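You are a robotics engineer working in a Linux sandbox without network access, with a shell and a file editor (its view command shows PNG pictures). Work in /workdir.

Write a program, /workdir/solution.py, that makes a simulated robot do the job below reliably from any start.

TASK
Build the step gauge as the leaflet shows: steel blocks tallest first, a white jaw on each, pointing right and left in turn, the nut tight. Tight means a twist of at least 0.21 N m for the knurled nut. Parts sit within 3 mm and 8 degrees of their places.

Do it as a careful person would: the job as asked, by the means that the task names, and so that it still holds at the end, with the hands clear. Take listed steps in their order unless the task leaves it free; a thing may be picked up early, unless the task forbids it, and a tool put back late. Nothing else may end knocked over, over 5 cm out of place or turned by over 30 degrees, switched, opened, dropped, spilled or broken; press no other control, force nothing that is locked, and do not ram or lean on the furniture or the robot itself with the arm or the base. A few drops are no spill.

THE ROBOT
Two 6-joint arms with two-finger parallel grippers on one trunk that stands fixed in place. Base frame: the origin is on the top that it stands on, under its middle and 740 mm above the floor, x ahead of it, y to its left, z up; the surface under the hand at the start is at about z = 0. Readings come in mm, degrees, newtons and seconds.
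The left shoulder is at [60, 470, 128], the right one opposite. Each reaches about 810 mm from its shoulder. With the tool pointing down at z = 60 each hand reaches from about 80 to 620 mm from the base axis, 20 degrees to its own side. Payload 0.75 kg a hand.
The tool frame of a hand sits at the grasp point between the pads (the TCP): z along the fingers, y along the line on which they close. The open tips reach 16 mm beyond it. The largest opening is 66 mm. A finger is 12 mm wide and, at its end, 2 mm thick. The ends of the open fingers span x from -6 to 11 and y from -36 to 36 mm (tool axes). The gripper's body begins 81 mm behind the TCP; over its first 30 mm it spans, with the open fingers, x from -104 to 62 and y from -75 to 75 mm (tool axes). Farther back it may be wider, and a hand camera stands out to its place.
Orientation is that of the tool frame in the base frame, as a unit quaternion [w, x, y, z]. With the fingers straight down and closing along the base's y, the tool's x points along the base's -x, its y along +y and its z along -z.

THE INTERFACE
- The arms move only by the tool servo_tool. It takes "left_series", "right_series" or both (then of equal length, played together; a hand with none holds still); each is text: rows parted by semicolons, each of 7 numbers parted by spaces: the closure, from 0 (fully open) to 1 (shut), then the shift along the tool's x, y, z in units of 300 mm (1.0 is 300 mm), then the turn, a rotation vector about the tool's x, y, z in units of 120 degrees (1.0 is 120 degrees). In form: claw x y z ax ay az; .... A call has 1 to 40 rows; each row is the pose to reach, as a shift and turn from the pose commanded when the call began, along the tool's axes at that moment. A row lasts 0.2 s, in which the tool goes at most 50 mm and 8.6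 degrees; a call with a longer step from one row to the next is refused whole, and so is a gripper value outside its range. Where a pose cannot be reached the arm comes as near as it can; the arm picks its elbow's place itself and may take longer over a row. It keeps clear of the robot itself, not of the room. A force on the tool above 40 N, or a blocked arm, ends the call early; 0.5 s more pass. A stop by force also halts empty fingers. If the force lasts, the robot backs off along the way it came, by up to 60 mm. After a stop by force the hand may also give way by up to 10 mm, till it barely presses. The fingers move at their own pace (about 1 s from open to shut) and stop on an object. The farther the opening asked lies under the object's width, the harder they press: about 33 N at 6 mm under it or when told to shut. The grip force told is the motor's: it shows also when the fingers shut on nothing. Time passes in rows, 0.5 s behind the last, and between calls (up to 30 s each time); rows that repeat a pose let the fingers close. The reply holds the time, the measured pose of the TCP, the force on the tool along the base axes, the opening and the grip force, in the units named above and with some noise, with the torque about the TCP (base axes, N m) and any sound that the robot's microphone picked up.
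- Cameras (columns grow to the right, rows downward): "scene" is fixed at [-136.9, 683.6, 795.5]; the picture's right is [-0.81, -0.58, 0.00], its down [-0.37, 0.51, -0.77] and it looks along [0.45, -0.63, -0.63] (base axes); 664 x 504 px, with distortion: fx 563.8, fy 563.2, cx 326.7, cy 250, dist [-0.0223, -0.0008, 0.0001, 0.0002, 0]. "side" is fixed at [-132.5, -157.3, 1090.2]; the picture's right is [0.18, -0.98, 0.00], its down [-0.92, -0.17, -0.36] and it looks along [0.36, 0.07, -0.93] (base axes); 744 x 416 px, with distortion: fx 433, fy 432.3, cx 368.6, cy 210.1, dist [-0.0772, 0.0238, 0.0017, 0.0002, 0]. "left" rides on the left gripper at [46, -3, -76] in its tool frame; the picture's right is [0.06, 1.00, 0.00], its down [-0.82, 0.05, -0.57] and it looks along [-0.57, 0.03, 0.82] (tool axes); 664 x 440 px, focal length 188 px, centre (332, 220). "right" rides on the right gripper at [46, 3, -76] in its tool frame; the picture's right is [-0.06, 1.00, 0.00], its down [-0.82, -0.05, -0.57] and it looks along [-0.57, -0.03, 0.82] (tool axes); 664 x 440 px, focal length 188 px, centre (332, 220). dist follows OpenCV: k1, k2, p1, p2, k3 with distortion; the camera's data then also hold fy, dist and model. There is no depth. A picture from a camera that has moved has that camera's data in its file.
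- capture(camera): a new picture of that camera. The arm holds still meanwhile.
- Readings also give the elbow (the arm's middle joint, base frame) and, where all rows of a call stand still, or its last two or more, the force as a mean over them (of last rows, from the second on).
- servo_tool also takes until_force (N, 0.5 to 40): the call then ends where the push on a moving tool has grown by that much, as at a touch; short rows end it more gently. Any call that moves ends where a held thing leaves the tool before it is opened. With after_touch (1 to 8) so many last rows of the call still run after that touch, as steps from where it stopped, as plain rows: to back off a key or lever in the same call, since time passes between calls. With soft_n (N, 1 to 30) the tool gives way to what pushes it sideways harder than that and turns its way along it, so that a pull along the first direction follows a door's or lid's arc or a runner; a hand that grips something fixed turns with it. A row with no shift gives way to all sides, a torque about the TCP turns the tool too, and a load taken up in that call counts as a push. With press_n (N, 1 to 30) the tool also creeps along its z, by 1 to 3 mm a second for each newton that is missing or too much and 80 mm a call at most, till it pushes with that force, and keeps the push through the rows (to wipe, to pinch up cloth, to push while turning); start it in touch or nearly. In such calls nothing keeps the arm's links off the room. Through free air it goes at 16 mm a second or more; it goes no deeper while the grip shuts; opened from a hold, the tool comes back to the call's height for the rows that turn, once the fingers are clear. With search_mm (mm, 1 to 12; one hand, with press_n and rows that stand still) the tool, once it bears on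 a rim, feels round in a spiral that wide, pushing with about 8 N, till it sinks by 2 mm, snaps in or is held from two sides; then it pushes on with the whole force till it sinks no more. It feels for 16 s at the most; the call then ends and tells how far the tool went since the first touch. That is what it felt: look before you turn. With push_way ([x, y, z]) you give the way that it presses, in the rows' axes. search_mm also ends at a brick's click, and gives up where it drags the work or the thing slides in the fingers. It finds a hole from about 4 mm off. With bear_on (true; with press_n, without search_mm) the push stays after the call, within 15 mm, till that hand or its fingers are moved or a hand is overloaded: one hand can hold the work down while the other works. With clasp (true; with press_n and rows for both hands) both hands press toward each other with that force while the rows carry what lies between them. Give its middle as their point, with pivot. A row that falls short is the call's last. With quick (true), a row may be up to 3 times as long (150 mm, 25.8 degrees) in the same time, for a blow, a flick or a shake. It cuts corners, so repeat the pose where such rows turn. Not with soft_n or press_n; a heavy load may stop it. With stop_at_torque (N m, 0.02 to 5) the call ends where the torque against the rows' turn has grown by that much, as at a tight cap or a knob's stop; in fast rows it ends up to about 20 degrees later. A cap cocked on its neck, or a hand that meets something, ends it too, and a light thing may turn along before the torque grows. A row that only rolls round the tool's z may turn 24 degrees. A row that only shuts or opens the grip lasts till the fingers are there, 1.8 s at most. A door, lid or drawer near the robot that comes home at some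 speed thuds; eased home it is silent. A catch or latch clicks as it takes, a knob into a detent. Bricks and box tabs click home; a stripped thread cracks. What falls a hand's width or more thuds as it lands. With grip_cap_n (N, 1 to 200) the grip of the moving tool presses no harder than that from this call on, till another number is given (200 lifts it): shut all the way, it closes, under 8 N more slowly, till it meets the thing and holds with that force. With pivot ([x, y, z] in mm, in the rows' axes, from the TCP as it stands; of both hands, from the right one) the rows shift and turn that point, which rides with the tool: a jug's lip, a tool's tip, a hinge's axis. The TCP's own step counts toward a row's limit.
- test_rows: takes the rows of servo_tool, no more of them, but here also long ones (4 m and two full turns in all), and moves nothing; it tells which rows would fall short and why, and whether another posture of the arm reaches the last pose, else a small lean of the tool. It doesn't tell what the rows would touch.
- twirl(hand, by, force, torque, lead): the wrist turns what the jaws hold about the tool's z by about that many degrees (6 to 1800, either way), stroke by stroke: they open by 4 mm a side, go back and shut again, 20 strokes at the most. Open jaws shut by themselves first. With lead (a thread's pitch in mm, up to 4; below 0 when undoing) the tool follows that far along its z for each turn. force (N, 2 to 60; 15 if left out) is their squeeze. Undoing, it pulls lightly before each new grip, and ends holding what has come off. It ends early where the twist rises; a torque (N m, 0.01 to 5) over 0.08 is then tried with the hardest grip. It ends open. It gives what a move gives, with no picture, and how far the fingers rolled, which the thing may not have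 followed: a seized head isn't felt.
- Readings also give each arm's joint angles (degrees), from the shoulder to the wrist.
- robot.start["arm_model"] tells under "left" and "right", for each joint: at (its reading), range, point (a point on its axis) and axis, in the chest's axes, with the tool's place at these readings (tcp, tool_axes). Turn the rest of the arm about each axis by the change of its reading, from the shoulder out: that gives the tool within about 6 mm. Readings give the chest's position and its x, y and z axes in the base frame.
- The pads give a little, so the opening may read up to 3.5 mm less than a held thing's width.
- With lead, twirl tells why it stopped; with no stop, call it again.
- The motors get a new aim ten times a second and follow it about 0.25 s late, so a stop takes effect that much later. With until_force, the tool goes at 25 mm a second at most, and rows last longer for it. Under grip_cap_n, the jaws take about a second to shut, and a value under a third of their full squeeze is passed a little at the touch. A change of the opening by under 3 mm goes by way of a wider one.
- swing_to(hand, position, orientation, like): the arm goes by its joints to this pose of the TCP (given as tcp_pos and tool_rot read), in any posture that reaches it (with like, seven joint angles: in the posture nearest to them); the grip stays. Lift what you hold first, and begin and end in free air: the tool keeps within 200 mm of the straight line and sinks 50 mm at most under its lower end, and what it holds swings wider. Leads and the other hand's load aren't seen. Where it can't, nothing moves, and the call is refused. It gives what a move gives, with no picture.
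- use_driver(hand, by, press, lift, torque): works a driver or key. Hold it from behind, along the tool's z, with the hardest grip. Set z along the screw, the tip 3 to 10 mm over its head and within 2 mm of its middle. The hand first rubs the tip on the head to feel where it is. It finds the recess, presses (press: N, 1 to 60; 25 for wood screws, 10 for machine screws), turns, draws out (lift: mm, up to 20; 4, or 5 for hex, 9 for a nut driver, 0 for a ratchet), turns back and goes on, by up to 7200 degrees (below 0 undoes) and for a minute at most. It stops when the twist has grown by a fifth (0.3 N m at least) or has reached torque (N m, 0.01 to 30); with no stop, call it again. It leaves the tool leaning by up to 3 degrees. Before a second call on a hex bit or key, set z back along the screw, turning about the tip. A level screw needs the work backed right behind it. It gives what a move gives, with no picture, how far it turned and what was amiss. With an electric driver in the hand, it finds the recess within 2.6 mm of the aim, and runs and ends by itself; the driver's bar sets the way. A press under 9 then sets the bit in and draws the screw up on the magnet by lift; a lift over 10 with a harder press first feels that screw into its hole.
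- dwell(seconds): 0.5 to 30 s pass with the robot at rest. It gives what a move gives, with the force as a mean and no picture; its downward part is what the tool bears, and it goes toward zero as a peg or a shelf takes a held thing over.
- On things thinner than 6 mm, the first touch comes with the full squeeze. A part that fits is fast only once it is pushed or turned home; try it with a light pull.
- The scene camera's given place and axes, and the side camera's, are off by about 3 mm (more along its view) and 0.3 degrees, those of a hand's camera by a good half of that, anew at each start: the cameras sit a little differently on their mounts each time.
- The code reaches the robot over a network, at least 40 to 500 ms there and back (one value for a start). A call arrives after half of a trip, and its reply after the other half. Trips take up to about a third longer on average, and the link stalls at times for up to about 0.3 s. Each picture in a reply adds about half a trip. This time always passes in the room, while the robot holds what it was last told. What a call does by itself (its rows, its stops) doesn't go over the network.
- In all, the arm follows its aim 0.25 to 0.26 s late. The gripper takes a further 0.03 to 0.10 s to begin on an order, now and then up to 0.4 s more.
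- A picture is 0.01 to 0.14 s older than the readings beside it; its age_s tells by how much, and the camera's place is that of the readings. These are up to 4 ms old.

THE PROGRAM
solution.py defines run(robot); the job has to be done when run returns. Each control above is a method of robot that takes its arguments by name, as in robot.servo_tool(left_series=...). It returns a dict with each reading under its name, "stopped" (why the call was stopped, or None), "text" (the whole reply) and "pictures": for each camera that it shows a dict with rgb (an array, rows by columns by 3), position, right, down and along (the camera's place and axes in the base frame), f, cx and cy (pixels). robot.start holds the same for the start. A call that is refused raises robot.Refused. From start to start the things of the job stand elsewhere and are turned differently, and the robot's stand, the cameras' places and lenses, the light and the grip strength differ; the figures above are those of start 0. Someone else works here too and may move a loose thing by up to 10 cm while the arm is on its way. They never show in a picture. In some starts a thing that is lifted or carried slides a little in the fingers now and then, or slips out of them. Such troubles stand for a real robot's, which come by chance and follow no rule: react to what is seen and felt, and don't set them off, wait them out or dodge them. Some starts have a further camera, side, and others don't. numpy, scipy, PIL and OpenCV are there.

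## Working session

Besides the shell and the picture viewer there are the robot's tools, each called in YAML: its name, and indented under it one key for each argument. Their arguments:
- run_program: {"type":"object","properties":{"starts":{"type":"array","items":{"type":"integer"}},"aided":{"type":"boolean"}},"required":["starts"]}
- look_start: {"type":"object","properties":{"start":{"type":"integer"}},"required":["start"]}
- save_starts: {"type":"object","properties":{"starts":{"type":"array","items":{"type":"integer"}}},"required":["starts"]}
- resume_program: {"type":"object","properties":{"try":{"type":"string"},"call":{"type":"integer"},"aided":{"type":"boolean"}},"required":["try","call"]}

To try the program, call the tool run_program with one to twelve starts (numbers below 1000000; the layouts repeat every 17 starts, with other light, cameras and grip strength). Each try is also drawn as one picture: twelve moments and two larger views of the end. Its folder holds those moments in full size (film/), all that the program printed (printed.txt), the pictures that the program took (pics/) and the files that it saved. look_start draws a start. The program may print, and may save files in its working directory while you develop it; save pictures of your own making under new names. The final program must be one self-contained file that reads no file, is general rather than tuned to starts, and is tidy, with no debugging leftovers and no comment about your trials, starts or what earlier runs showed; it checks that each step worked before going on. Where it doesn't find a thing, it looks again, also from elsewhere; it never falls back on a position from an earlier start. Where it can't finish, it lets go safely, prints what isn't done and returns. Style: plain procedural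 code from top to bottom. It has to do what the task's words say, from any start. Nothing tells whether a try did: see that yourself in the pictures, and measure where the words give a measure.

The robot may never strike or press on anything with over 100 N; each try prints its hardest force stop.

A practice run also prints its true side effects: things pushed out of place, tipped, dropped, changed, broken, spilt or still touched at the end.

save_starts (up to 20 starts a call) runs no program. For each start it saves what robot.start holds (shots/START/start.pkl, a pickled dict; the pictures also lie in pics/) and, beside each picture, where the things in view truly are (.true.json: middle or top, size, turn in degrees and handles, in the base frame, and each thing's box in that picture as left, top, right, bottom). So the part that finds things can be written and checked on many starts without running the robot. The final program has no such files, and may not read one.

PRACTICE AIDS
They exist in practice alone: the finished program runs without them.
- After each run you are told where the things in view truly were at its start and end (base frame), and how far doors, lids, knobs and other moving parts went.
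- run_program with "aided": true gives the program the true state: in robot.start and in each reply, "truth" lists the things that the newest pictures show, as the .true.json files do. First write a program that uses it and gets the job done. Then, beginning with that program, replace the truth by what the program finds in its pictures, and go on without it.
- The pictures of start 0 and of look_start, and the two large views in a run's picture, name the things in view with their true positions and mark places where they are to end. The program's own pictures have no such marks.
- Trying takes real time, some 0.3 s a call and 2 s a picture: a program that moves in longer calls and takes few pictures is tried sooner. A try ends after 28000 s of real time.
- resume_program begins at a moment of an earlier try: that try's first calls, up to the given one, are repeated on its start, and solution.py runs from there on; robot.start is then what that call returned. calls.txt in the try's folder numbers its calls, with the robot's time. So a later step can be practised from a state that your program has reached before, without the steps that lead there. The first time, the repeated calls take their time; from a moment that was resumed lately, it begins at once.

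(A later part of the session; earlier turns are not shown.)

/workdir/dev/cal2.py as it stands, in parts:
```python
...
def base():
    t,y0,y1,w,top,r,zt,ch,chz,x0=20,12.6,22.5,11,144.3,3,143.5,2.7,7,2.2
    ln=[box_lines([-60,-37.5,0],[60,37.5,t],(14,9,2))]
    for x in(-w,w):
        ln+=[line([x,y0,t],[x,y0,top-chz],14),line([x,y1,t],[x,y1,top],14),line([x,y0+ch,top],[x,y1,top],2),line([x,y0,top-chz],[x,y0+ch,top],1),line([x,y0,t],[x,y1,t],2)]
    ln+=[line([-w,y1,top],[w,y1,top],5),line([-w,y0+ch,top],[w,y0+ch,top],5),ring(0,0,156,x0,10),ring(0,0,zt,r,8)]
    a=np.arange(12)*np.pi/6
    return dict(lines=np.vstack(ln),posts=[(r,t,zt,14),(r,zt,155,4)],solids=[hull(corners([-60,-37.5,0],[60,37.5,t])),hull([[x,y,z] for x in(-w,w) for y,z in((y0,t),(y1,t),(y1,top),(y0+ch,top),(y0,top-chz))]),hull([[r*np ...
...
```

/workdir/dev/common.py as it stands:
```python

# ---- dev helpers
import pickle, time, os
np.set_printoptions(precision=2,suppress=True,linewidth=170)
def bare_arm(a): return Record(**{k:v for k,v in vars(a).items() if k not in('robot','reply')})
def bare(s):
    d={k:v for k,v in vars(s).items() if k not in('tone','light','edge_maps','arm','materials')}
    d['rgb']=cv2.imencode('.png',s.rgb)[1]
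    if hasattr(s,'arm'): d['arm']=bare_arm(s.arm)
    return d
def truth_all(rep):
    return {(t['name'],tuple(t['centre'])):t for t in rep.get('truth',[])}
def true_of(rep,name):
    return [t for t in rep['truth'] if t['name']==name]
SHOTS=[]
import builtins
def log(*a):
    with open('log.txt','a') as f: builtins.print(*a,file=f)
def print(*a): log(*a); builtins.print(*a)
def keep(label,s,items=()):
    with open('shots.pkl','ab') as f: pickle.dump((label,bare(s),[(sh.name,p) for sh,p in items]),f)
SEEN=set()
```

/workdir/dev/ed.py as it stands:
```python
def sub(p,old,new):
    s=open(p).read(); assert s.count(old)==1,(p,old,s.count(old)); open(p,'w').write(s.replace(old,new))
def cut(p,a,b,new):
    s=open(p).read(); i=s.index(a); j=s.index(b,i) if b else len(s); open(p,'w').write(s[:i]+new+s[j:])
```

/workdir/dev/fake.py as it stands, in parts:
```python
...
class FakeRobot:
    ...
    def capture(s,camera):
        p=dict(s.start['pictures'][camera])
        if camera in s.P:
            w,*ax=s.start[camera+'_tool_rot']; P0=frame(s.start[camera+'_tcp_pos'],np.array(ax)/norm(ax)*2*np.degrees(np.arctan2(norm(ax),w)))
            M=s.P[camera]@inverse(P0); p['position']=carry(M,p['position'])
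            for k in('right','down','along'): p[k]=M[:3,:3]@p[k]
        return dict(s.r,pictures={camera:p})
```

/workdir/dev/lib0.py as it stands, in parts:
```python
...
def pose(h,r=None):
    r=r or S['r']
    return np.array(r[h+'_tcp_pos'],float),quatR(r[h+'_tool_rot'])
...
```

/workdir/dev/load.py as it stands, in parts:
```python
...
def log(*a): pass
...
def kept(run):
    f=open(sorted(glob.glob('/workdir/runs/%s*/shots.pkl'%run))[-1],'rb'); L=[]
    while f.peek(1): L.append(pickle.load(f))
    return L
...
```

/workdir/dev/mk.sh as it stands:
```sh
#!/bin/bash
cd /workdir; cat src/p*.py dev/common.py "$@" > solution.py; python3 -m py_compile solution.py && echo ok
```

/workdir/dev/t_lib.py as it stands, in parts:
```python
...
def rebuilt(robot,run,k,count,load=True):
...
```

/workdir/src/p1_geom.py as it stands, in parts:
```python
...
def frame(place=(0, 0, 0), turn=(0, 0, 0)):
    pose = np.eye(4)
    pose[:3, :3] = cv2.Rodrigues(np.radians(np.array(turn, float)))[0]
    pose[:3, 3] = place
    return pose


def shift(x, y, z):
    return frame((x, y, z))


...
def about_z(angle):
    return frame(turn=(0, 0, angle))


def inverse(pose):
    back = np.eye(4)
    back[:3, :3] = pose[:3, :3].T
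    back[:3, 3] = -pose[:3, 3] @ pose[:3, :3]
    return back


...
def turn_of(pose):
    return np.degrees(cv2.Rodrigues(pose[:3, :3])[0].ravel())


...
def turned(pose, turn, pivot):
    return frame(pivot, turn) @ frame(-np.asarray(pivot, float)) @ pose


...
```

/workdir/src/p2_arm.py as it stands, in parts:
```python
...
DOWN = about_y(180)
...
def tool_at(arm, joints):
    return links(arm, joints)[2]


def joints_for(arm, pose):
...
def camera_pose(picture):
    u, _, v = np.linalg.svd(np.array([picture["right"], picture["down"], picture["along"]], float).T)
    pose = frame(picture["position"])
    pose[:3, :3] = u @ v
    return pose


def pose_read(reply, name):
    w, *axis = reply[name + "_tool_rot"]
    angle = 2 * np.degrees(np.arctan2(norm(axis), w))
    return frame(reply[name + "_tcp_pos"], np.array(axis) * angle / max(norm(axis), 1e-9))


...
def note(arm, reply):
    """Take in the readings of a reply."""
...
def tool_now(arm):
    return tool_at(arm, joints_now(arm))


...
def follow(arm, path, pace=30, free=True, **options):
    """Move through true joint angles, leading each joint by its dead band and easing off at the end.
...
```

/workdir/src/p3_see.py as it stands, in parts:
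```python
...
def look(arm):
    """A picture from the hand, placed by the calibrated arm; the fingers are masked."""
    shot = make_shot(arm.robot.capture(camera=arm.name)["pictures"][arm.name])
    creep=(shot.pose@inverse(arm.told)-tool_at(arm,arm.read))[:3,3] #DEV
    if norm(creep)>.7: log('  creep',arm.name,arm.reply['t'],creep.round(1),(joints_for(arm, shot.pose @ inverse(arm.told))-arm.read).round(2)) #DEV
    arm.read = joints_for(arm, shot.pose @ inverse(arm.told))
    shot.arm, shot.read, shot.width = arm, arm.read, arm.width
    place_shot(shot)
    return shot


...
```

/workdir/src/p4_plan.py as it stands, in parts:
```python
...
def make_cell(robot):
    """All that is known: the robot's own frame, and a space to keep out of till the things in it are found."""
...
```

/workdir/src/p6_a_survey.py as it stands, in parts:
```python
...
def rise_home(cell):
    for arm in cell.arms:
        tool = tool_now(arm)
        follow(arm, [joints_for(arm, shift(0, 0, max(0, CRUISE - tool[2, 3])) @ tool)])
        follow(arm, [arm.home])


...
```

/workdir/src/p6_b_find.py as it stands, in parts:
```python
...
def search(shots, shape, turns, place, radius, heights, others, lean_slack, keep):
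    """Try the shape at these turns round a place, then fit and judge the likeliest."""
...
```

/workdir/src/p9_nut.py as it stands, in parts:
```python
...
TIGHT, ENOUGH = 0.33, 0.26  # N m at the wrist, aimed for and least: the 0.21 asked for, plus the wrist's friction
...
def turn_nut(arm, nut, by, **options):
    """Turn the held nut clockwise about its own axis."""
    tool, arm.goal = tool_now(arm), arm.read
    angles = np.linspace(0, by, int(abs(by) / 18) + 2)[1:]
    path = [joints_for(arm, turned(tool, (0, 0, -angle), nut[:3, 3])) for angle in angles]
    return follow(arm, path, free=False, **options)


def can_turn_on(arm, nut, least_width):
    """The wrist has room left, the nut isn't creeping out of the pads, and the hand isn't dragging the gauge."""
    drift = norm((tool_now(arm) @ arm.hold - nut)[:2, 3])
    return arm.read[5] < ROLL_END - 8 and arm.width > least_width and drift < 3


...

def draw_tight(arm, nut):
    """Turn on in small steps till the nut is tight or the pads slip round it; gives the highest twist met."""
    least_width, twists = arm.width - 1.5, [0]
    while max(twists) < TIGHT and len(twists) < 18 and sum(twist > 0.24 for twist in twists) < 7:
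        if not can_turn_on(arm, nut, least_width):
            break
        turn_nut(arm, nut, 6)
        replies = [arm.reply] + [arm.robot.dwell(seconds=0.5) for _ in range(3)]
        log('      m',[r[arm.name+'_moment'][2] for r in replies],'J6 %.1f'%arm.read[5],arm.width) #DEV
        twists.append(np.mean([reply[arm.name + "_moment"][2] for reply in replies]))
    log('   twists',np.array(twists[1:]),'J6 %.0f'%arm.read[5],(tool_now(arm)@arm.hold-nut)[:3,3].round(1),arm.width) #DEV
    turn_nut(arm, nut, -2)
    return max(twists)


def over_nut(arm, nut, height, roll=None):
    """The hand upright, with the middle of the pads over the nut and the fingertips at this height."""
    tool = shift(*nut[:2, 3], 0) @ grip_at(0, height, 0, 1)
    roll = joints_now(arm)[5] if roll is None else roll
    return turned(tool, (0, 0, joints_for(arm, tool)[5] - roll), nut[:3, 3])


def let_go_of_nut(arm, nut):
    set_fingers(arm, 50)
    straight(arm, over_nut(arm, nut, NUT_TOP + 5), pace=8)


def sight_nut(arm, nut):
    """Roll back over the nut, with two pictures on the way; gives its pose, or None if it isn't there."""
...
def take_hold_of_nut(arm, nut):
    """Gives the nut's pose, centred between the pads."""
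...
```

run_program:
  starts: [85,88,90,91,92,93,97,98,99,101]

```text
start 85: the program ran to its end; ended at 1840 s after 888 calls; force stops 0; side effects: none; picture: runs/043_start85/film.png
truly, at the start (base frame, mm): step gauge base middle [249.0, -37.0, 78.0], turned -7.0 degrees; thirty millimetre block middle [367.0, 75.0, 27.0], turned 154.0 degrees; ceramic jaw middle [173.0, -325.0, 5.0], turned -32.0 degrees; twenty-four millimetre block middle [158.0, 200.0, 12.0], turned -124.0 degrees; ceramic jaw middle [215.0, -188.0, 21.0], turned 85.0 degrees; eighteen millimetre block middle [368.0, 168.0, 21.0], turned 152.0 degrees; ceramic jaw middle [379.0, -325.0, 5.0], turned -138.0 degrees; twelve millimetre block middle [125.0, 5.0, 6.0], turned -142.0 degrees; ceramic jaw middle [357.0, -179.0, 17.0], turned -26.0 degrees; knurled nut middle [246.0, -401.0, 9.0], turned -143.0 degrees; jaw board middle [256.0, -177.0, 8.0], turned -84.0 degrees; block board middle [353.0, 146.0, 6.0], turned -83.0 degrees; step gauge leaflet middle [564.0, -121.0, 133.0], turned -91.0 degrees
truly, at the end (base frame, mm): step gauge base middle [249.0, -38.0, 78.0], turned -7.0 degrees; thirty millimetre block middle [248.0, -38.0, 37.0], turned 173.0 degrees; ceramic jaw middle [270.0, -41.0, 57.0], turned -8.0 degrees; twenty-four millimetre block middle [248.0, -38.0, 74.0], turned -98.0 degrees; ceramic jaw middle [227.0, -36.0, 91.0], turned 173.0 degrees; eighteen millimetre block middle [249.0, -38.0, 105.0], turned 172.0 degrees; ceramic jaw middle [227.0, -35.0, 141.0], turned 170.0 degrees; twelve millimetre block middle [248.0, -39.0, 130.0], turned 170.0 degrees; ceramic jaw middle [270.0, -42.0, 119.0], turned -10.0 degrees; knurled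 nut middle [249.0, -38.0, 155.0], turned 108.0 degrees; jaw board middle [256.0, -177.0, 8.0], turned -84.0 degrees; block board middle [353.0, 146.0, 6.0], turned -83.0 degrees
Trying again: the jaw is not where it was.
The nut may not be tight: the wrist felt only 0.25 N m.

start 88: the program ran to its end; ended at 1707 s after 742 calls; force stops 0; side effects: none; picture: runs/043_start88/film.png
truly, at the start (base frame, mm): step gauge base middle [112.0, 134.0, 78.0], turned -97.0 degrees; thirty millimetre block middle [365.0, 212.0, 15.0], turned 91.0 degrees; ceramic jaw middle [205.0, -49.0, 15.0], turned 93.0 degrees; twenty-four millimetre block middle [315.0, 371.0, 24.0], turned -66.0 degrees; ceramic jaw middle [295.0, -23.0, 16.0], turned -120.0 degrees; eighteen millimetre block middle [322.0, 316.0, 21.0], turned -2.0 degrees; ceramic jaw middle [325.0, -152.0, 9.0], turned -27.0 degrees; twelve millimetre block middle [421.0, 234.0, 6.0], turned 120.0 degrees; ceramic jaw middle [376.0, -30.0, 14.0], turned -144.0 degrees; knurled nut middle [203.0, -276.0, 9.0], turned -39.0 degrees; jaw board middle [309.0, -72.0, 8.0], turned -101.0 degrees; step gauge leaflet middle [621.0, 65.0, 133.0], turned -80.0 degrees; block board middle [334.0, 364.0, 6.0], turned -117.0 degrees
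truly, at the end (base frame, mm): step gauge base middle [113.0, 132.0, 78.0], turned -97.0 degrees; thirty millimetre block middle [113.0, 132.0, 37.0], turned 82.0 degrees; ceramic jaw middle [116.0, 153.0, 141.0], turned 81.0 degrees; twenty-four millimetre block middle [113.0, 132.0, 74.0], turned 82.0 degrees; ceramic jaw middle [111.0, 110.0, 57.0], turned -96.0 degrees; eighteen millimetre block middle [113.0, 132.0, 105.0], turned -98.0 degrees; ceramic jaw middle [110.0, 111.0, 119.0], turned -98.0 degrees; twelve millimetre block middle [113.0, 132.0, 130.0], turned 171.0 degrees; ceramic jaw middle [116.0, 153.0, 91.0], turned 82.0 degrees; knurled nut middle [113.0, 132.0, 155.0], turned -87.0 degrees; block board middle [342.0, 364.0, 6.0], turned -116.0 degrees
Trying again: the 12 mm block sticks at the top of the rod.
The step gauge is built; the wrist felt 0.34 N m at the nut.

start 90: the program ran to its end; ended at 2073 s after 949 calls; force stops 0; side effects: none; picture: runs/043_start90/film.png
truly, at the start (base frame, mm): step gauge base middle [265.0, 110.0, 78.0], turned 96.0 degrees; thirty millimetre block middle [434.0, 304.0, 12.0], turned -174.0 degrees; ceramic jaw middle [189.0, -52.0, 9.0], turned 154.0 degrees; twenty-four millimetre block middle [203.0, 313.0, 12.0], turned 8.0 degrees; ceramic jaw middle [260.0, -28.0, 5.0], turned -80.0 degrees; eighteen millimetre block middle [302.0, 389.0, 21.0], turned -97.0 degrees; ceramic jaw middle [366.0, -74.0, 14.0], turned -66.0 degrees; twelve millimetre block middle [195.0, 260.0, 6.0], turned 144.0 degrees; ceramic jaw middle [388.0, -208.0, 10.0], turned 125.0 degrees; knurled nut middle [153.0, -149.0, 9.0], turned 129.0 degrees; step gauge leaflet middle [551.0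, 69.0, 133.0], turned -90.0 degrees; jaw board middle [300.0, -130.0, 8.0], turned -90.0 degrees; block board middle [322.0, 345.0, 6.0], turned -83.0 degrees
truly, at the end (base frame, mm): step gauge base middle [265.0, 110.0, 78.0], turned 95.0 degrees; thirty millimetre block middle [265.0, 110.0, 37.0], turned -177.0 degrees; ceramic jaw middle [264.0, 132.0, 57.0], turned 94.0 degrees; twenty-four millimetre block middle [265.0, 110.0, 74.0], turned 3.0 degrees; ceramic jaw middle [264.0, 132.0, 119.0], turned 93.0 degrees; eighteen millimetre block middle [265.0, 110.0, 105.0], turned 4.0 degrees; ceramic jaw middle [267.0, 88.0, 91.0], turned -87.0 degrees; twelve millimetre block middle [265.0, 110.0, 130.0], turned 92.0 degrees; ceramic jaw middle [266.0, 88.0, 141.0], turned -90.0 degrees; knurled nut middle [265.0, 110.0, 155.0], turned 123.0 degrees; block board middle [322.0, 345.0, 6.0], turned -83.0 degrees; jaw board middle [300.0, -130.0, 8.0], turned -90.0 degrees
Trying again: the right arm was stopped on its way.
Trying again: the jaw has left the fingers.
Trying again: the jaw is not on the rod.
The step gauge is built; the wrist felt 0.34 N m at the nut.

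start 91: the program ran to its end; ended at 1891 s after 785 calls; force stops 0; side effects: none; picture: runs/043_start91/film.png
truly, at the start (base frame, mm): step gauge base middle [211.0, -17.0, 78.0], turned -59.0 degrees; thirty millimetre block middle [315.0, 135.0, 15.0], turned 133.0 degrees; ceramic jaw middle [271.0, -231.0, 17.0], turned 161.0 degrees; twenty-four millimetre block middle [151.0, 203.0, 24.0], turned -131.0 degrees; ceramic jaw middle [349.0, -149.0, 5.0], turned 155.0 degrees; eighteen millimetre block middle [410.0, 318.0, 9.0], turned 114.0 degrees; ceramic jaw middle [409.0, -264.0, 20.0], turned -50.0 degrees; twelve millimetre block middle [213.0, 202.0, 18.0], turned 155.0 degrees; ceramic jaw middle [444.0, -141.0, 5.0], turned 174.0 degrees; knurled nut middle [113.0, -157.0, 9.0], turned -87.0 degrees; block board middle [223.0, 184.0, 6.0], turned -58.0 degrees; jaw board middle [350.0, -230.0, 8.0], turned -90.0 degrees; step gauge leaflet middle [611.0, 12.0, 133.0], turned -96.0 degrees
truly, at the end (base frame, mm): step gauge base middle [211.0, -17.0, 78.0], turned -59.0 degrees; thirty millimetre block middle [211.0, -17.0, 37.0], turned 120.0 degrees; ceramic jaw middle [201.0, 2.0, 141.0], turned 117.0 degrees; twenty-four millimetre block middle [211.0, -17.0, 74.0], turned -151.0 degrees; ceramic jaw middle [221.0, -36.0, 57.0], turned -61.0 degrees; eighteen millimetre block middle [211.0, -18.0, 105.0], turned 120.0 degrees; ceramic jaw middle [200.0, 2.0, 91.0], turned 120.0 degrees; twelve millimetre block middle [211.0, -17.0, 130.0], turned 120.0 degrees; ceramic jaw middle [221.0, -36.0, 119.0], turned -61.0 degrees; knurled nut middle [211.0, -17.0, 155.0], turned -88.0 degrees; jaw board middle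 [350.0, -230.0, 8.0], turned -90.0 degrees; block board middle [223.0, 184.0, 6.0], turned -58.0 degrees
Trying again: the fingers did not get the nut.
The step gauge is built; the wrist felt 0.36 N m at the nut.

start 92: the program ran to its end; ended at 2369 s after 1135 calls; force stops 0; side effects: none; picture: runs/043_start92/film.png
truly, at the start (base frame, mm): step gauge base middle [274.0, 139.0, 78.0], turned 77.0 degrees; thirty millimetre block middle [347.0, 286.0, 27.0], turned 127.0 degrees; ceramic jaw middle [176.0, -110.0, 14.0], turned -170.0 degrees; twenty-four millimetre block middle [183.0, 378.0, 12.0], turned 82.0 degrees; ceramic jaw middle [261.0, -36.0, 5.0], turned -122.0 degrees; eighteen millimetre block middle [304.0, 434.0, 9.0], turned 1.0 degrees; ceramic jaw middle [357.0, -34.0, 5.0], turned 21.0 degrees; twelve millimetre block middle [65.0, 240.0, 6.0], turned -65.0 degrees; ceramic jaw middle [395.0, -131.0, 13.0], turned -11.0 degrees; knurled nut middle [349.0, -232.0, 9.0], turned -145.0 degrees; jaw board middle [300.0, -130.0, 8.0], turned -90.0 degrees; step gauge leaflet middle [550.0, 153.0, 133.0], turned -85.0 degrees; block board middle [288.0, 330.0, 6.0], turned -92.0 degrees
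truly, at the end (base frame, mm): step gauge base middle [276.0, 137.0, 78.0], turned 76.0 degrees; thirty millimetre block middle [276.0, 136.0, 37.0], turned -105.0 degrees; ceramic jaw middle [271.0, 115.0, 91.0], turned -104.0 degrees; twenty-four millimetre block middle [276.0, 136.0, 74.0], turned 76.0 degrees; ceramic jaw middle [281.0, 158.0, 57.0], turned 78.0 degrees; eighteen millimetre block middle [276.0, 137.0, 105.0], turned 76.0 degrees; ceramic jaw middle [283.0, 158.0, 119.0], turned 73.0 degrees; twelve millimetre block middle [277.0, 137.0, 130.0], turned 74.0 degrees; ceramic jaw middle [270.0, 116.0, 141.0], turned -108.0 degrees; knurled nut middle [276.0, 137.0, 155.0], turned 95.0 degrees; block board middle [288.0, 330.0, 6.0], turned -92.0 degrees; step gauge leaflet middle [550.0, 153.0, 133.0], turned -85.0 degrees; jaw board middle [300.0, -130.0, 8.0], turned -90.0 degrees
The step gauge is built; the wrist felt 0.31 N m at the nut.

start 93: the program ran to its end; ended at 1835 s after 811 calls; force stops 0; side effects: none; picture: runs/043_start93/film.png
truly, at the start (base frame, mm): step gauge base middle [149.0, 83.0, 78.0], turned -60.0 degrees; thirty millimetre block middle [333.0, 261.0, 15.0], turned -121.0 degrees; ceramic jaw middle [140.0, -237.0, 15.0], turned 58.0 degrees; twenty-four millimetre block middle [205.0, 415.0, 24.0], turned 85.0 degrees; ceramic jaw middle [263.0, -250.0, 5.0], turned 55.0 degrees; eighteen millimetre block middle [289.0, 350.0, 12.0], turned 166.0 degrees; ceramic jaw middle [294.0, -41.0, 5.0], turned 12.0 degrees; twelve millimetre block middle [280.0, 190.0, 6.0], turned 55.0 degrees; ceramic jaw middle [375.0, -51.0, 5.0], turned 87.0 degrees; knurled nut middle [223.0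, -287.0, 9.0], turned -139.0 degrees; step gauge leaflet middle [543.0, 130.0, 133.0], turned -94.0 degrees; jaw board middle [229.0, -172.0, 8.0], turned -62.0 degrees; block board middle [195.0, 352.0, 6.0], turned -90.0 degrees
truly, at the end (base frame, mm): step gauge base middle [149.0, 82.0, 78.0], turned -60.0 degrees; thirty millimetre block middle [149.0, 83.0, 37.0], turned 29.0 degrees; ceramic jaw middle [160.0, 63.0, 57.0], turned -61.0 degrees; twenty-four millimetre block middle [150.0, 82.0, 74.0], turned -61.0 degrees; ceramic jaw middle [139.0, 101.0, 141.0], turned 117.0 degrees; eighteen millimetre block middle [149.0, 83.0, 105.0], turned 28.0 degrees; ceramic jaw middle [160.0, 63.0, 119.0], turned -61.0 degrees; twelve millimetre block middle [149.0, 82.0, 130.0], turned -152.0 degrees; ceramic jaw middle [139.0, 101.0, 91.0], turned 119.0 degrees; knurled nut middle [149.0, 82.0, 155.0], turned -157.0 degrees; block board middle [195.0, 352.0, 6.0], turned -90.0 degrees; jaw board middle [229.0, -172.0, 8.0], turned -62.0 degrees; step gauge leaflet middle [543.0, 130.0, 133.0], turned -94.0 degrees
The step gauge is built; the wrist felt 0.35 N m at the nut.

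start 97: the program ran to its end; ended at 1689 s after 778 calls; force stops 0; side effects: none; picture: runs/043_start97/film.png
truly, at the start (base frame, mm): step gauge base middle [186.0, -9.0, 78.0], turned 95.0 degrees; thirty millimetre block middle [263.0, 239.0, 27.0], turned -3.0 degrees; ceramic jaw middle [102.0, -146.0, 5.0], turned 130.0 degrees; twenty-four millimetre block middle [161.0, 331.0, 12.0], turned 100.0 degrees; ceramic jaw middle [195.0, -234.0, 20.0], turned 103.0 degrees; eighteen millimetre block middle [321.0, 288.0, 9.0], turned -86.0 degrees; ceramic jaw middle [298.0, -227.0, 21.0], turned -94.0 degrees; twelve millimetre block middle [249.0, 156.0, 18.0], turned 35.0 degrees; ceramic jaw middle [341.0, -109.0, 5.0], turned -129.0 degrees; knurled nut middle [112.0, -331.0, 9.0], turned 98.0 degrees; jaw board middle [273.0, -225.0, 8.0], turned -94.0 degrees; block board middle [249.0, 193.0, 6.0], turned -83.0 degrees; step gauge leaflet middle [506.0, -101.0, 133.0], turned -92.0 degrees
truly, at the end (base frame, mm): step gauge base middle [187.0, -8.0, 78.0], turned 95.0 degrees; thirty millimetre block middle [187.0, -8.0, 37.0], turned -86.0 degrees; ceramic jaw middle [186.0, 14.0, 119.0], turned 93.0 degrees; twenty-four millimetre block middle [187.0, -8.0, 74.0], turned 94.0 degrees; ceramic jaw middle [185.0, 14.0, 57.0], turned 94.0 degrees; eighteen millimetre block middle [187.0, -8.0, 105.0], turned -177.0 degrees; ceramic jaw middle [188.0, -29.0, 91.0], turned -86.0 degrees; twelve millimetre block middle [187.0, -8.0, 130.0], turned 4.0 degrees; ceramic jaw middle [188.0, -30.0, 141.0], turned -88.0 degrees; knurled nut middle [187.0, -8.0, 155.0], turned -92.0 degrees; jaw board middle [273.0,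 -224.0, 8.0], turned -95.0 degrees; block board middle [249.0, 193.0, 6.0], turned -83.0 degrees
The step gauge is built; the wrist felt 0.33 N m at the nut.

start 98: the program ran to its end; ended at 2240 s after 871 calls; force stops 0; side effects: none; picture: runs/043_start98/film.png
truly, at the start (base frame, mm): step gauge base middle [330.0, 92.0, 78.0], turned 11.0 degrees; thirty millimetre block middle [353.0, 221.0, 15.0], turned 37.0 degrees; ceramic jaw middle [240.0, -248.0, 5.0], turned -95.0 degrees; twenty-four millimetre block middle [292.0, 385.0, 24.0], turned 5.0 degrees; ceramic jaw middle [154.0, -37.0, 19.0], turned -12.0 degrees; eighteen millimetre block middle [326.0, 246.0, 12.0], turned -7.0 degrees; ceramic jaw middle [228.0, -30.0, 20.0], turned 93.0 degrees; twelve millimetre block middle [125.0, 98.0, 6.0], turned -152.0 degrees; ceramic jaw middle [311.0, -104.0, 9.0], turned 53.0 degrees; knurled nut middle [363.0, -225.0, 9.0], turned 114.0 degrees; step gauge leaflet middle [555.0, 49.0, 133.0], turned -93.0 degrees; jaw board middle [199.0, -48.0, 8.0], turned -86.0 degrees; block board middle [336.0, 344.0, 6.0], turned -108.0 degrees
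truly, at the end (base frame, mm): step gauge base middle [329.0, 92.0, 78.0], turned 11.0 degrees; thirty millimetre block middle [329.0, 92.0, 37.0], turned 101.0 degrees; ceramic jaw middle [351.0, 95.0, 119.0], turned 9.0 degrees; twenty-four millimetre block middle [329.0, 92.0, 74.0], turned 10.0 degrees; ceramic jaw middle [308.0, 88.0, 91.0], turned -170.0 degrees; eighteen millimetre block middle [329.0, 92.0, 105.0], turned 10.0 degrees; ceramic jaw middle [350.0, 95.0, 57.0], turned 9.0 degrees; twelve millimetre block middle [329.0, 92.0, 130.0], turned 99.0 degrees; ceramic jaw middle [308.0, 88.0, 141.0], turned -172.0 degrees; knurled nut middle [329.0, 92.0, 155.0], turned 38.0 degrees; block board middle [336.0, 344.0, 6.0], turned -108.0 degrees
Trying again: the left arm was stopped on its way.
Trying again: the 30 mm block has left the fingers.
The step gauge is built; the wrist felt 0.36 N m at the nut.

start 99: the program ran to its end; ended at 1675 s after 706 calls; force stops 0; side effects: none; picture: runs/043_start99/film.png
truly, at the start (base frame, mm): step gauge base middle [254.0, 108.0, 78.0], turned 90.0 degrees; thirty millimetre block middle [408.0, 170.0, 15.0], turned -127.0 degrees; ceramic jaw middle [224.0, -87.0, 5.0], turned -41.0 degrees; twenty-four millimetre block middle [330.0, 303.0, 24.0], turned 86.0 degrees; ceramic jaw middle [325.0, -180.0, 21.0], turned -90.0 degrees; eighteen millimetre block middle [409.0, 299.0, 21.0], turned 166.0 degrees; ceramic jaw middle [380.0, -84.0, 5.0], turned 99.0 degrees; twelve millimetre block middle [332.0, 93.0, 6.0], turned 51.0 degrees; ceramic jaw middle [444.0, -146.0, 19.0], turned 171.0 degrees; knurled nut middle [261.0, -283.0, 9.0], turned 165.0 degrees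; jaw board middle [350.0, -180.0, 8.0], turned -90.0 degrees; block board middle [384.0, 296.0, 6.0], turned -79.0 degrees; step gauge leaflet middle [647.0, 45.0, 133.0], turned -79.0 degrees
truly, at the end (base frame, mm): step gauge base middle [254.0, 109.0, 78.0], turned 90.0 degrees; thirty millimetre block middle [254.0, 109.0, 37.0], turned 179.0 degrees; ceramic jaw middle [253.0, 87.0, 141.0], turned -94.0 degrees; twenty-four millimetre block middle [254.0, 109.0, 74.0], turned -1.0 degrees; ceramic jaw middle [253.0, 87.0, 91.0], turned -92.0 degrees; eighteen millimetre block middle [254.0, 109.0, 105.0], turned -91.0 degrees; ceramic jaw middle [254.0, 131.0, 57.0], turned 89.0 degrees; twelve millimetre block middle [254.0, 109.0, 130.0], turned -2.0 degrees; ceramic jaw middle [254.0, 131.0, 119.0], turned 89.0 degrees; knurled nut middle [254.0, 109.0, 155.0], turned 14.0 degrees; block board middle [386.0, 295.0, 6.0], turned -79.0 degrees; jaw board middle [350.0, -180.0, 8.0], turned -90.0 degrees
The step gauge is built; the wrist felt 0.38 N m at the nut.

start 101: the program ran to its end; ended at 2374 s after 1140 calls; force stops 0; side effects: none; picture: runs/043_start101/film.png
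truly, at the start (base frame, mm): step gauge base middle [132.0, 44.0, 78.0], turned -101.0 degrees; thirty millimetre block middle [249.0, 210.0, 27.0], turned -76.0 degrees; ceramic jaw middle [48.0, -189.0, 5.0], turned 114.0 degrees; twenty-four millimetre block middle [74.0, 318.0, 12.0], turned -114.0 degrees; ceramic jaw middle [152.0, -260.0, 5.0], turned 177.0 degrees; eighteen millimetre block middle [213.0, 304.0, 21.0], turned 110.0 degrees; ceramic jaw middle [178.0, -99.0, 10.0], turned 75.0 degrees; twelve millimetre block middle [-30.0, 158.0, 6.0], turned -15.0 degrees; ceramic jaw middle [250.0, -74.0, 5.0], turned 162.0 degrees; knurled nut middle [197.0, -314.0, 9.0], turned -127.0 degrees; block board middle [206.0, 231.0, 6.0], turned -70.0 degrees; jaw board middle [201.0, -173.0, 8.0], turned -89.0 degrees; step gauge leaflet middle [481.0, -21.0, 133.0], turned -78.0 degrees
truly, at the end (base frame, mm): step gauge base middle [132.0, 42.0, 78.0], turned -102.0 degrees; thirty millimetre block middle [133.0, 42.0, 37.0], turned -101.0 degrees; ceramic jaw middle [138.0, 64.0, 141.0], turned 75.0 degrees; twenty-four millimetre block middle [133.0, 42.0, 74.0], turned 77.0 degrees; ceramic jaw middle [128.0, 21.0, 57.0], turned -103.0 degrees; eighteen millimetre block middle [132.0, 43.0, 105.0], turned -103.0 degrees; ceramic jaw middle [137.0, 64.0, 91.0], turned 77.0 degrees; twelve millimetre block middle [132.0, 43.0, 130.0], turned -13.0 degrees; ceramic jaw middle [127.0, 21.0, 119.0], turned -103.0 degrees; knurled nut middle [132.0, 42.0, 155.0], turned -80.0 degrees; block board middle [206.0, 231.0, 6.0], turned -70.0 degrees; jaw board middle [201.0, -173.0, 8.0], turned -89.0 degrees
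Trying again: the 18 mm block is not where it was.
The nut may not be tight: the wrist felt only 0.26 N m.
```

```bash
cd /workdir; for n in 85 101 92 88 90 91 93 97 98 99; do echo "== $n $(grep END runs/043_start$n/log.txt) creeps $(grep -c creep runs/043_start$n/log.txt) free $(grep "^     J6" runs/043_start$n/log.txt | sed 's/.*\] \([0-9.]*\) \([-0-9.]*\) \[.*/\2/' | awk '{s+=$1}END{printf "%.3f",s/NR}')"; grep "twists" runs/043_start$n/log.txt | sed 's/0\././g; s/  */ /g'| cut -c1-150; done; grep -B22 -m2 "twists" runs/043_start85/log.txt | tail -20; grep creep runs/043_start85/log.txt | head -8; grep -o "gripper_force[^,]*" runs/043_start85/calls.txt | head -2
```

```text
== 85 END t1839 cpu 171 MB 309 creeps 74 free 0.025
 twists [ .11 .1 .12 .14 .14 .16 .21 .22 .24 .24 .21 .15 .09 -.02 .18 .22 .16] J6 97 [ .7 .2 -1.5] 27.3
 twists [ .22 .18 .15 .07 .03 .21 .18 .13 .08 -.04 .19 .24 .15 .08 -.01 .14 .21] J6 -52 [.3 1.2 .2] 26.8
 twists [.15 .25 .14 .07 .07 .02 .2 .14] J6 -105 [-3.8 .8 .4] 27.1
== 101 END t2374 cpu 225 MB 315 creeps 145 free 0.035
 twists [ .1 .08 .09 .11 .14 .15 .16 .18 .19 .23 .23 .26 .17 .12 .11 -.01 .22] J6 -49 [ 1.1 -.3 -.8] 26.7
 twists [.06 .1 .24 .17 .09 .06 .03 .2 .2 .16 .03 . .2 .22 .15 .14 .02] J6 -50 [.5 .4 .9] 26.6
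 twists [ .1 -.02 .16 .24 .17 .12 .06 .09 .22] J6 -99 [2.7 1.9 .7] 26.5
== 92 END t2369 cpu 195 MB 305 creeps 187 free 0.026
 twists [.02 .07 .06 .04 .06 .06 .11 .11 .11 .12 .15 .15 .16 .19 .2 .24 .23] J6 14 [-.1 1.3 -.4] 26.5
 twists [.07 .08 .21 .24 .28 .26 .29 .23 .17 .02 .12 .29] J6 -81 [ 2.5 2.3 -.7] 26.8
 twists [ .1 .31 .27 .23 .15 -.07 .17 .31 .21 .17 .07 .11 .3 .26 .23 .12 -.01] J6 -49 [ .4 .8 -.7] 26.5
== 88 END t1706 cpu 146 MB 315 creeps 76 free 0.039
 twists [.1 .14 .11 .16 .2 .18 .27 .27 .31 .34] J6 52 [ .8 1.2 -.7] 26.5
== 90 END t2072 cpu 180 MB 313 creeps 139 free 0.029
 twists [.1 .07 .1 .1 .1 .12 .15 .18 .19 .18 .22 .24 .27 .3 .29 .28 .23] J6 9 [ .6 .3 -.2] 27.2
 twists [.3 .28 .21 .16 .09 .18 .28 .22 .15 .1 .09 .3 .27 .23 .16 .01 .22] J6 -51 [ . -.1 .8] 26.6
 twists [.1 .2 .34] J6 -136 [ .1 1. -.2] 26.4
== 91 END t1891 cpu 167 MB 311 creeps 78 free 0.014
 twists [.14 .14 .19 .21 .23 .26 .28 .33 .36] J6 32 [ .1 -.4 -.8] 26.6
== 93 END t1834 cpu 193 MB 314 creeps 102 free 0.028
 twists [.07 .07 .07 .13 .17 .15 .1 .19 .2 .26 .3 .3 .35] J6 10 [ .2 -.1 -.3] 26.2
== 97 END t1689 cpu 170 MB 311 creeps 93 free 0.031
 twists [.03 .08 .07 .11 .11 .12 .11 .16 .19 .2 .24 .24 .26 .25 .32 .33] J6 9 [-.4 -.7 -.4] 26.2
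== 98 END t2239 cpu 235 MB 310 creeps 104 free 0.028
 twists [.2 .18 .23 .27 .28 .32 .36] J6 16 [ .4 -1.8 -.4] 26.4
== 99 END t1674 cpu 147 MB 314 creeps 91 free 0.026
 twists [.11 .14 .15 .2 .21 .25 .25 .29 .32 .33 .38] J6 60 [-1.1 -1.2 -.6] 26.7
   nut 0.78 [-0.4 -0.1] z 147.3 t 1687.2
     hold [ 2.7 -0.2 22.6] 26.3
      m [0.28, 0.2, 0.23, 0.18] J6 -148.3 26.4
      m [0.24, 0.19, 0.17, 0.14] J6 -141.7 27.1
      m [0.17, 0.17, 0.13, 0.14] J6 -135.6 27.2
      m [0.11, 0.09, 0.05, 0.02] J6 -128.9 26.9
      m [0.06, 0.07, 0.0, -0.03] J6 -122.7 26.9
      m [0.25, 0.25, 0.16, 0.17] J6 -117.9 26.9
      m [0.25, 0.18, 0.16, 0.15] J6 -111.6 26.9
      m [0.22, 0.13, 0.12, 0.06] J6 -105.2 27.0
      m [0.07, 0.1, 0.07, 0.08] J6 -99.1 26.9
      m [-0.01, -0.05, -0.04, -0.04] J6 -92.1 26.8
      m [0.24, 0.17, 0.17, 0.17] J6 -87.6 26.8
      m [0.29, 0.22, 0.25, 0.2] J6 -81.9 27.0
      m [0.16, 0.14, 0.13, 0.18] J6 -75.3 27.3
      m [0.08, 0.09, 0.07, 0.07] J6 -68.8 27.3
      m [-0.02, 0.03, -0.02, -0.03] J6 -62.4 26.7
      m [0.13, 0.16, 0.12, 0.14] J6 -57.5 26.7
      m [0.22, 0.24, 0.23, 0.17] J6 -52.2 26.8
   twists [ 0.22  0.18  0.15  0.07  0.03  0.21  0.18  0.13  0.08 -0.04  0.19  0.24  0.15  0.08 -0.01  0.14  0.21] J6 -52 [0.3 1.2 0.2] 26.8
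  creep left 16.3 [-0.4 -1.5 -0.4] [-0.28 -0.09  0.17 -0.05 -0.14 -0.29]
  creep left 32.2 [-0.2 -1.2  0.3] [-0.15  0.24 -0.37  0.14  0.14 -0.09]
  creep left 35.2 [ 0.3 -0.8 -0.2] [-0.06  0.15 -0.12  0.01 -0.01 -0.08]
  creep left 111.6 [-0.7 -0.1 -0.7] [-0.03  0.06  0.08 -0.08  0.07 -0.03]
  creep left 120.9 [ 0.1 -1.   0.2] [-0.05  0.24 -0.39  0.05  0.16 -0.09]
  creep left 126.9 [-1.5 -1.2  0.6] [-0.25 -0.17  0.19 -0.22 -0.35 -0.04]
  creep right 180.1 [-0.5 -0.5  0.1] [ 0.17 -0.09  0.18 -0.24  0.05  0.2 ]
  creep right 245.8 [-0.7 -0.5 -0.2] [ 0.01 -0.02  0.07 -0.11  0.12 -0.03]
```

```bash
cd /workdir; python3 - <<'E'
import re,numpy as np
np.set_printoptions(precision=2,suppress=True,linewidth=170)
for n in (85,92,101,99):
    for a in('left','right'):
        J=[];
        for l in open(f'runs/043_start{n}/log.txt'):
            if l.startswith('  creep '+a):
                g=re.findall(r'\[([^\]]*)\]',l); J.append([float(x) for x in (g[0]+' '+g[1]).split()])
        J=np.array(J); print(n,a,len(J),J.mean(0),J.std(0))
for n in (85,99,88,93,98):
    M=np.array([eval(re.search(r'\[.*\]',l)[0]) for l in open(f'runs/043_start{n}/log.txt') if l.startswith('      m ')])
    print(n,len(M),M[:9].mean(0),M.mean(0))
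E
grep -n "stop J6\|   nut 0" runs/043_start85/log.txt | tail -6 | cut -c1-70; awk '$2>1590 && $2<1650' runs/043_start85/calls.txt | tr '\n' ';' | cut -c1-900; python3 - <<'E'
exec(open('/workdir/dev/load.py').read())
L=kept('043_start85'); print([(k,l[0]) for k,l in enumerate(L)][-24:])
E
```

```text
85 left 20 [-0.43 -0.91  0.21 -0.13  0.04 -0.09  0.01 -0.02 -0.16] [0.6  0.57 0.37 0.1  0.17 0.27 0.12 0.18 0.13]
85 right 54 [-0.65 -0.45  0.02  0.02 -0.05  0.06  0.06  0.12 -0.12] [0.29 0.24 0.3  0.06 0.07 0.13 0.17 0.15 0.16]
92 left 152 [ 1.15 -1.34  0.06  0.11  0.35 -0.5  -0.21  0.15  0.06] [0.76 0.88 0.27 0.16 0.22 0.33 0.1  0.22 0.2 ]
92 right 35 [ 0.19 -0.91 -0.21 -0.14 -0.11  0.25  0.25 -0.06 -0.2 ] [0.46 0.23 0.19 0.09 0.23 0.39 0.33 0.34 0.33]
101 left 104 [-0.01 -1.56  0.44 -0.07  0.22 -0.35 -0.05  0.08 -0.08] [0.8  0.69 0.25 0.14 0.13 0.17 0.1  0.09 0.15]
101 right 41 [-0.67 -0.77  0.05  0.02 -0.16  0.21 -0.03 -0.03  0.12] [0.51 0.44 0.2  0.17 0.09 0.12 0.13 0.16 0.23]
99 left 75 [-1.01 -0.28  0.58 -0.13 -0.16  0.12 -0.01 -0.09 -0.09] [0.49 0.44 0.26 0.07 0.1  0.16 0.15 0.12 0.16]
99 right 16 [-0.73 -0.11 -0.19  0.05 -0.07  0.15  0.09 -0.06 -0.13] [0.17 0.39 0.19 0.05 0.04 0.08 0.09 0.13 0.13]
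85 42 [0.21 0.18 0.13 0.11] [0.18 0.15 0.13 0.11]
99 11 [0.27 0.23 0.18 0.17] [0.3  0.26 0.2  0.19]
88 10 [0.24 0.21 0.17 0.16] [0.26 0.22 0.18 0.17]
93 13 [0.16 0.14 0.12 0.09] [0.23 0.2  0.16 0.14]
98 7 [0.34 0.27 0.23 0.2 ] [0.34 0.27 0.23 0.2 ]
346:   nut 0.76 [ 0.1 -0.4] z 149.9 t 1513.0
354:   nut 0.76 [-0.2 -0.1] z 149.3 t 1546.3
361:   nut 0.78 [ 0.1 -0.1] z 148.2 t 1581.9
365:     stop J6 -2 -0.18 stopped in row 16 (right hand): the torque g
386:   nut 0.78 [-0.4 -0.1] z 147.3 t 1687.2
408:   nut 0.76 [ 0.1 -0. ] z 147.4 t 1782.8
690 1592.9 s servo_tool;691 1599.7 s servo_tool;692 1601.1 s servo_tool;693 1602.2 s dwell;694 1603.2 s dwell;695 1604.3 s dwell;696 1605.8 s servo_tool;697 1606.9 s dwell;698 1607.9 s dwell;699 1609.0 s dwell;700 1610.4 s servo_tool;701 1611.5 s dwell;702 1612.5 s dwell;703 1613.6 s dwell;704 1615.0 s servo_tool;705 1616.0 s dwell;706 1617.1 s dwell;707 1618.1 s dwell;708 1619.5 s servo_tool;709 1620.6 s dwell;710 1621.7 s dwell;711 1622.7 s dwell;712 1624.1 s servo_tool;713 1625.2 s dwell;714 1626.2 s dwell;715 1627.3 s dwell;716 1628.7 s servo_tool;717 1629.7 s dwell;718 1630.8 s dwell;719 1631.8 s dwell;720 1633.2 s servo_tool;721 1634.3 s dwell;722 1635.3 s dwell;723 1636.4 s dwell;724 1637.8 s servo_tool;725 1638.8 s dwell;726 1639.9 s dwell;727 1641.0 s dwell;728 1642.3 s servo_tool;729 1643.4 s dwell;730 1644.5 s dwell;731 1645.5 s dwell;732 1646.9 s servo_tool;733 1648.0 s dwell
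[(75, 'hover'), (76, 'after'), (77, 'pick'), (78, 'hover'), (79, 'hover'), (80, 'after'), (81, 'nut'), (82, 'nut'), (83, 'nut'), (84, 'nut'), (85, 'nut'), (86, 'nut'), (87, 'nut'), (88, 'nut'), (89, 'nut'), (90, 'nut'), (91, 'nut'), (92, 'nut'), (93, 'nut'), (94, 'nut'), (95, 'nut'), (96, 'nut'), (97, 'nut'), (98, 'nut')]
```

```bash
cd /workdir; cat > dev/t_told.py <<'E'
P=builtins.print
def run(robot):
    cell=make_cell(robot); rise_home(cell); D=[]
    for arm in cell.arms[:1]:
        P('start',arm.told[:3,3].round(2))
        for place,lean in (((340,470,300),0),((300,200,300),0),((450,250,300),-25)):
            for roll in (0,90,-90,150):
                follow(arm,[joints_for(arm,frame(place,(0,lean,0))@about_z(roll)@DOWN)])
                r0=arm.reply; r1=robot.dwell(seconds=.5); r2=robot.dwell(seconds=2); c=robot.capture(camera=arm.name)
                T=[pose_read(r,arm.name) for r in (r0,r1,r2)]; C=camera_pose(c['pictures'][arm.name]); note(arm,r2)
                F=tool_at(arm,np.delete(r2[arm.name+'_joint angles'],2))
                P(place,roll,'late',(T[0]-T[2])[:3,3].round(1),(T[1]-T[2])[:3,3].round(1),'mount',(inverse(T[2])@C)[:3,3].round(1),'base',(C-T[2]@arm.told)[:3,3].round(1),turn_of(C@inverse(T[2]@arm.told)).round(2),'fk',(F-T[2])[:3,3].round(1))
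    P([k for k in c])
E
dev/mk.sh dev/t_told.py
```

```text
ok
```

run_program:
  starts: [92]
  aided: true

```text
start 92: the program ran to its end; ended at 135 s after 57 calls; force stops 0; side effects: none; picture: runs/044_start92/film.png
truly, at the start (base frame, mm): step gauge base middle [274.0, 139.0, 78.0], turned 77.0 degrees; thirty millimetre block middle [347.0, 286.0, 27.0], turned 127.0 degrees; ceramic jaw middle [176.0, -110.0, 14.0], turned -170.0 degrees; twenty-four millimetre block middle [183.0, 378.0, 12.0], turned 82.0 degrees; ceramic jaw middle [261.0, -36.0, 5.0], turned -122.0 degrees; eighteen millimetre block middle [304.0, 434.0, 9.0], turned 1.0 degrees; ceramic jaw middle [357.0, -34.0, 5.0], turned 21.0 degrees; twelve millimetre block middle [65.0, 240.0, 6.0], turned -65.0 degrees; ceramic jaw middle [395.0, -131.0, 13.0], turned -11.0 degrees; knurled nut middle [349.0, -232.0, 9.0], turned -145.0 degrees; jaw board middle [300.0, -130.0, 8.0], turned -90.0 degrees; step gauge leaflet middle [550.0, 153.0, 133.0], turned -85.0 degrees; block board middle [288.0, 330.0, 6.0], turned -92.0 degrees
truly, at the end (base frame, mm): step gauge base middle [274.0, 139.0, 78.0], turned 77.0 degrees; thirty millimetre block middle [347.0, 286.0, 27.0], turned 127.0 degrees; ceramic jaw middle [176.0, -110.0, 14.0], turned -170.0 degrees; twenty-four millimetre block middle [183.0, 378.0, 12.0], turned 82.0 degrees; ceramic jaw middle [261.0, -36.0, 5.0], turned -122.0 degrees; eighteen millimetre block middle [304.0, 434.0, 9.0], turned 1.0 degrees; ceramic jaw middle [357.0, -34.0, 5.0], turned 21.0 degrees; twelve millimetre block middle [65.0, 240.0, 6.0], turned -65.0 degrees; ceramic jaw middle [395.0, -131.0,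 13.0], turned -11.0 degrees; knurled nut middle [349.0, -232.0, 9.0], turned -145.0 degrees; step gauge leaflet middle [550.0, 153.0, 133.0], turned -85.0 degrees; block board middle [288.0, 330.0, 6.0], turned -92.0 degrees; jaw board middle [300.0, -130.0, 8.0], turned -90.0 degrees
start [ 45.4   -3.76 -76.39]
(340, 470, 300) 0 late [ 0.   0.2 -0.4] [ 0.   0.3 -0.2] mount [ 45.6  -3.4 -76.4] base [-0.2  0.4  0.1] [-0.06 -0.07  0.05] fk [ 0.3 -0.2 -0.5]
(340, 470, 300) 90 late [0.1 0.1 0. ] [0.1 0.1 0. ] mount [ 46.9  -3.4 -76.4] base [-0.3 -1.5  0. ] [0.03 0.17 0.02] fk [ 0.6 -1.4 -0.4]
(340, 470, 300) -90 late [ 0.  -0.1 -0.7] [ 0.  -0.1 -0.5] mount [ 45.7  -2.2 -76.3] base [ 1.6  0.3 -0.1] [-0.25  0.03  0.11] fk [ 0.5  1.2 -0.2]
(340, 470, 300) 150 late [0.1 0.4 0.9] [0.1 0.1 0.4] mount [ 47.4  -2.6 -76.4] base [ 1.2 -2.   0.1] [-0.04  0.27  0.06] fk [ 0.5 -1.7 -0.4]
(300, 200, 300) 0 late [ 0.1 -0.2 -0.1] [ 0.1 -0.2 -0.1] mount [ 45.5  -3.7 -76.1] base [-0.1  0.  -0.2] [-0.01  0.    0.09] fk [  0.2 541.3  -0.9]
(300, 200, 300) 90 late [-0.1  0.2 -0.5] [-0.1  0.1 -0.4] mount [ 47.3  -3.7 -76.5] base [-0.1 -1.9  0.1] [0.11 0.16 0.06] fk [  0.2 539.   -0.3]
(300, 200, 300) -90 late [-0.2  0.1  0. ] [ 0.  -0.1  0. ] mount [ 45.7  -2.2 -76.4] base [1.5 0.3 0. ] [-0.24  0.06  0.01] fk [  0.2 541.   -0.1]
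(300, 200, 300) 150 late [ 0.   0.  -0.4] [ 0.   0.  -0.3] mount [ 47.6  -2.6 -76.5] base [ 1.3 -2.1  0.1] [-0.01  0.3   0.04] fk [  0.2 541.2  -0.4]
(450, 250, 300) 0 late [ 0.   0.1 -0.8] [ 0.1  0.  -0.5] mount [ 45.4  -3.7 -76.2] base [ 0.1  0.1 -0.2] [ 0.08 -0.07  0.05] fk [  0.2 441.4  -0.9]
(450, 250, 300) 90 late [-0.1  0.  -0.4] [-0.1  0.  -0.3] mount [ 47.3  -3.6 -76.1] base [-0.  -1.9 -0.3] [0.06 0.11 0.07] fk [  0.6 436.9  -0.8]
(450, 250, 300) -90 late [-0.2 -0.1 -0.5] [-0.2 -0.1 -0.3] mount [ 45.9  -2.  -76.5] base [1.6 0.5 0.8] [-0.16 -0.02  0.01] fk [  0.3 444.1  -0.2]
(450, 250, 300) 150 late [ 0.   0.  -0.5] [ 0.   0.  -0.3] mount [ 47.3  -2.5 -76.3] base [ 1.  -2.   0.3] [0.06 0.24 0.09] fk [ -0.  437.4  -0.1]
['stopped', 'text', 'taken', 'truth', 'pictures']
```

```bash
cd /workdir; python3 - <<'E'
exec(open('dev/ed.py').read())
cut('src/p3_see.py','    creep=(shot.pose','    shot.arm, shot.read','')
cut('src/p9_nut.py','def draw_tight','def over_nut','''def draw_tight(arm, nut):
    """Turn on in small steps till the nut is tight or the pads slip round it; gives the highest twist of two in a row."""
    least_width, twists, best = arm.width - 1.5, [0], 0
    while best < TIGHT and len(twists) < 18 and sum(twist > 0.24 for twist in twists) < 7:
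        if not can_turn_on(arm, nut, least_width):
            break
        turn_nut(arm, nut, 6)
        twists.append(arm.reply[arm.name + "_moment"][2])
        best = max(best, np.mean(twists[-2:]))
    log('   twists',np.array(twists[1:]),'J6 %.0f'%arm.read[5],(tool_now(arm)@arm.hold-nut)[:3,3].round(1),arm.width) #DEV
    turn_nut(arm, nut, -2)
    return best


''')
E
sed -n '/^def look/,/^def place_shot/p' src/p3_see.py
cat > dev/t_85.py <<'E'
def run(robot):
    cell,arm=rebuilt(robot,'043_start85',94,8,load=False)
    nut=shift(*cell.base.pose[:2,3],147); arm.opening=0
    def yaw():
        T=robot.capture(camera=arm.name)['truth']+robot.capture(camera='scene')['truth']; y={t['name'][-3:]:t['yaw'] for t in T}
        return 'nut %.1f base %.1f'%(y.get('nut',np.nan),y.get('ase',np.nan))
    def regrip():
        let_go_of_nut(arm,nut); return take_hold_of_nut(arm,sight_nut(arm,nut))
    P('begin',yaw(),arm.read[5])
    for T in (.15,.19,.22,.25,.28,.31):
        n=regrip(); tool=tool_now(arm); arm.goal=arm.read; j=arm.read[5]; y0=yaw()
        path=[joints_for(arm,turned(tool,(0,0,-a),n[:3,3])) for a in range(3,100,3)]
        done=follow(arm,path,free=False,stop_at_torque=T)
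        P('T',T,'stopped' if not done else 'ran on','%.0f'%(arm.read[5]-j),arm.reply[arm.name+'_moment'][2],y0,'->',yaw())
    n=regrip(); globals()['log']=P; P('steps',draw_tight(arm,n),yaw()); globals()['log']=lambda *a:None
    n=regrip(); turn_nut(arm,n,70); P('fast',yaw())
    n=regrip(); r=robot.twirl(hand=arm.name,by=90,force=60,torque=.33); P([l for l in r['text'].split('\n') if not l.startswith(('left_','right_','chest'))],yaw())
E
dev/mk.sh dev/t_lib.py dev/t_85.py
```

```text
def look(arm):
    """A picture from the hand, placed by the calibrated arm; the fingers are masked."""
    shot = make_shot(arm.robot.capture(camera=arm.name)["pictures"][arm.name])
    shot.arm, shot.read, shot.width = arm, arm.read, arm.width
    place_shot(shot)
    return shot


def place_shot(shot):
ok
```

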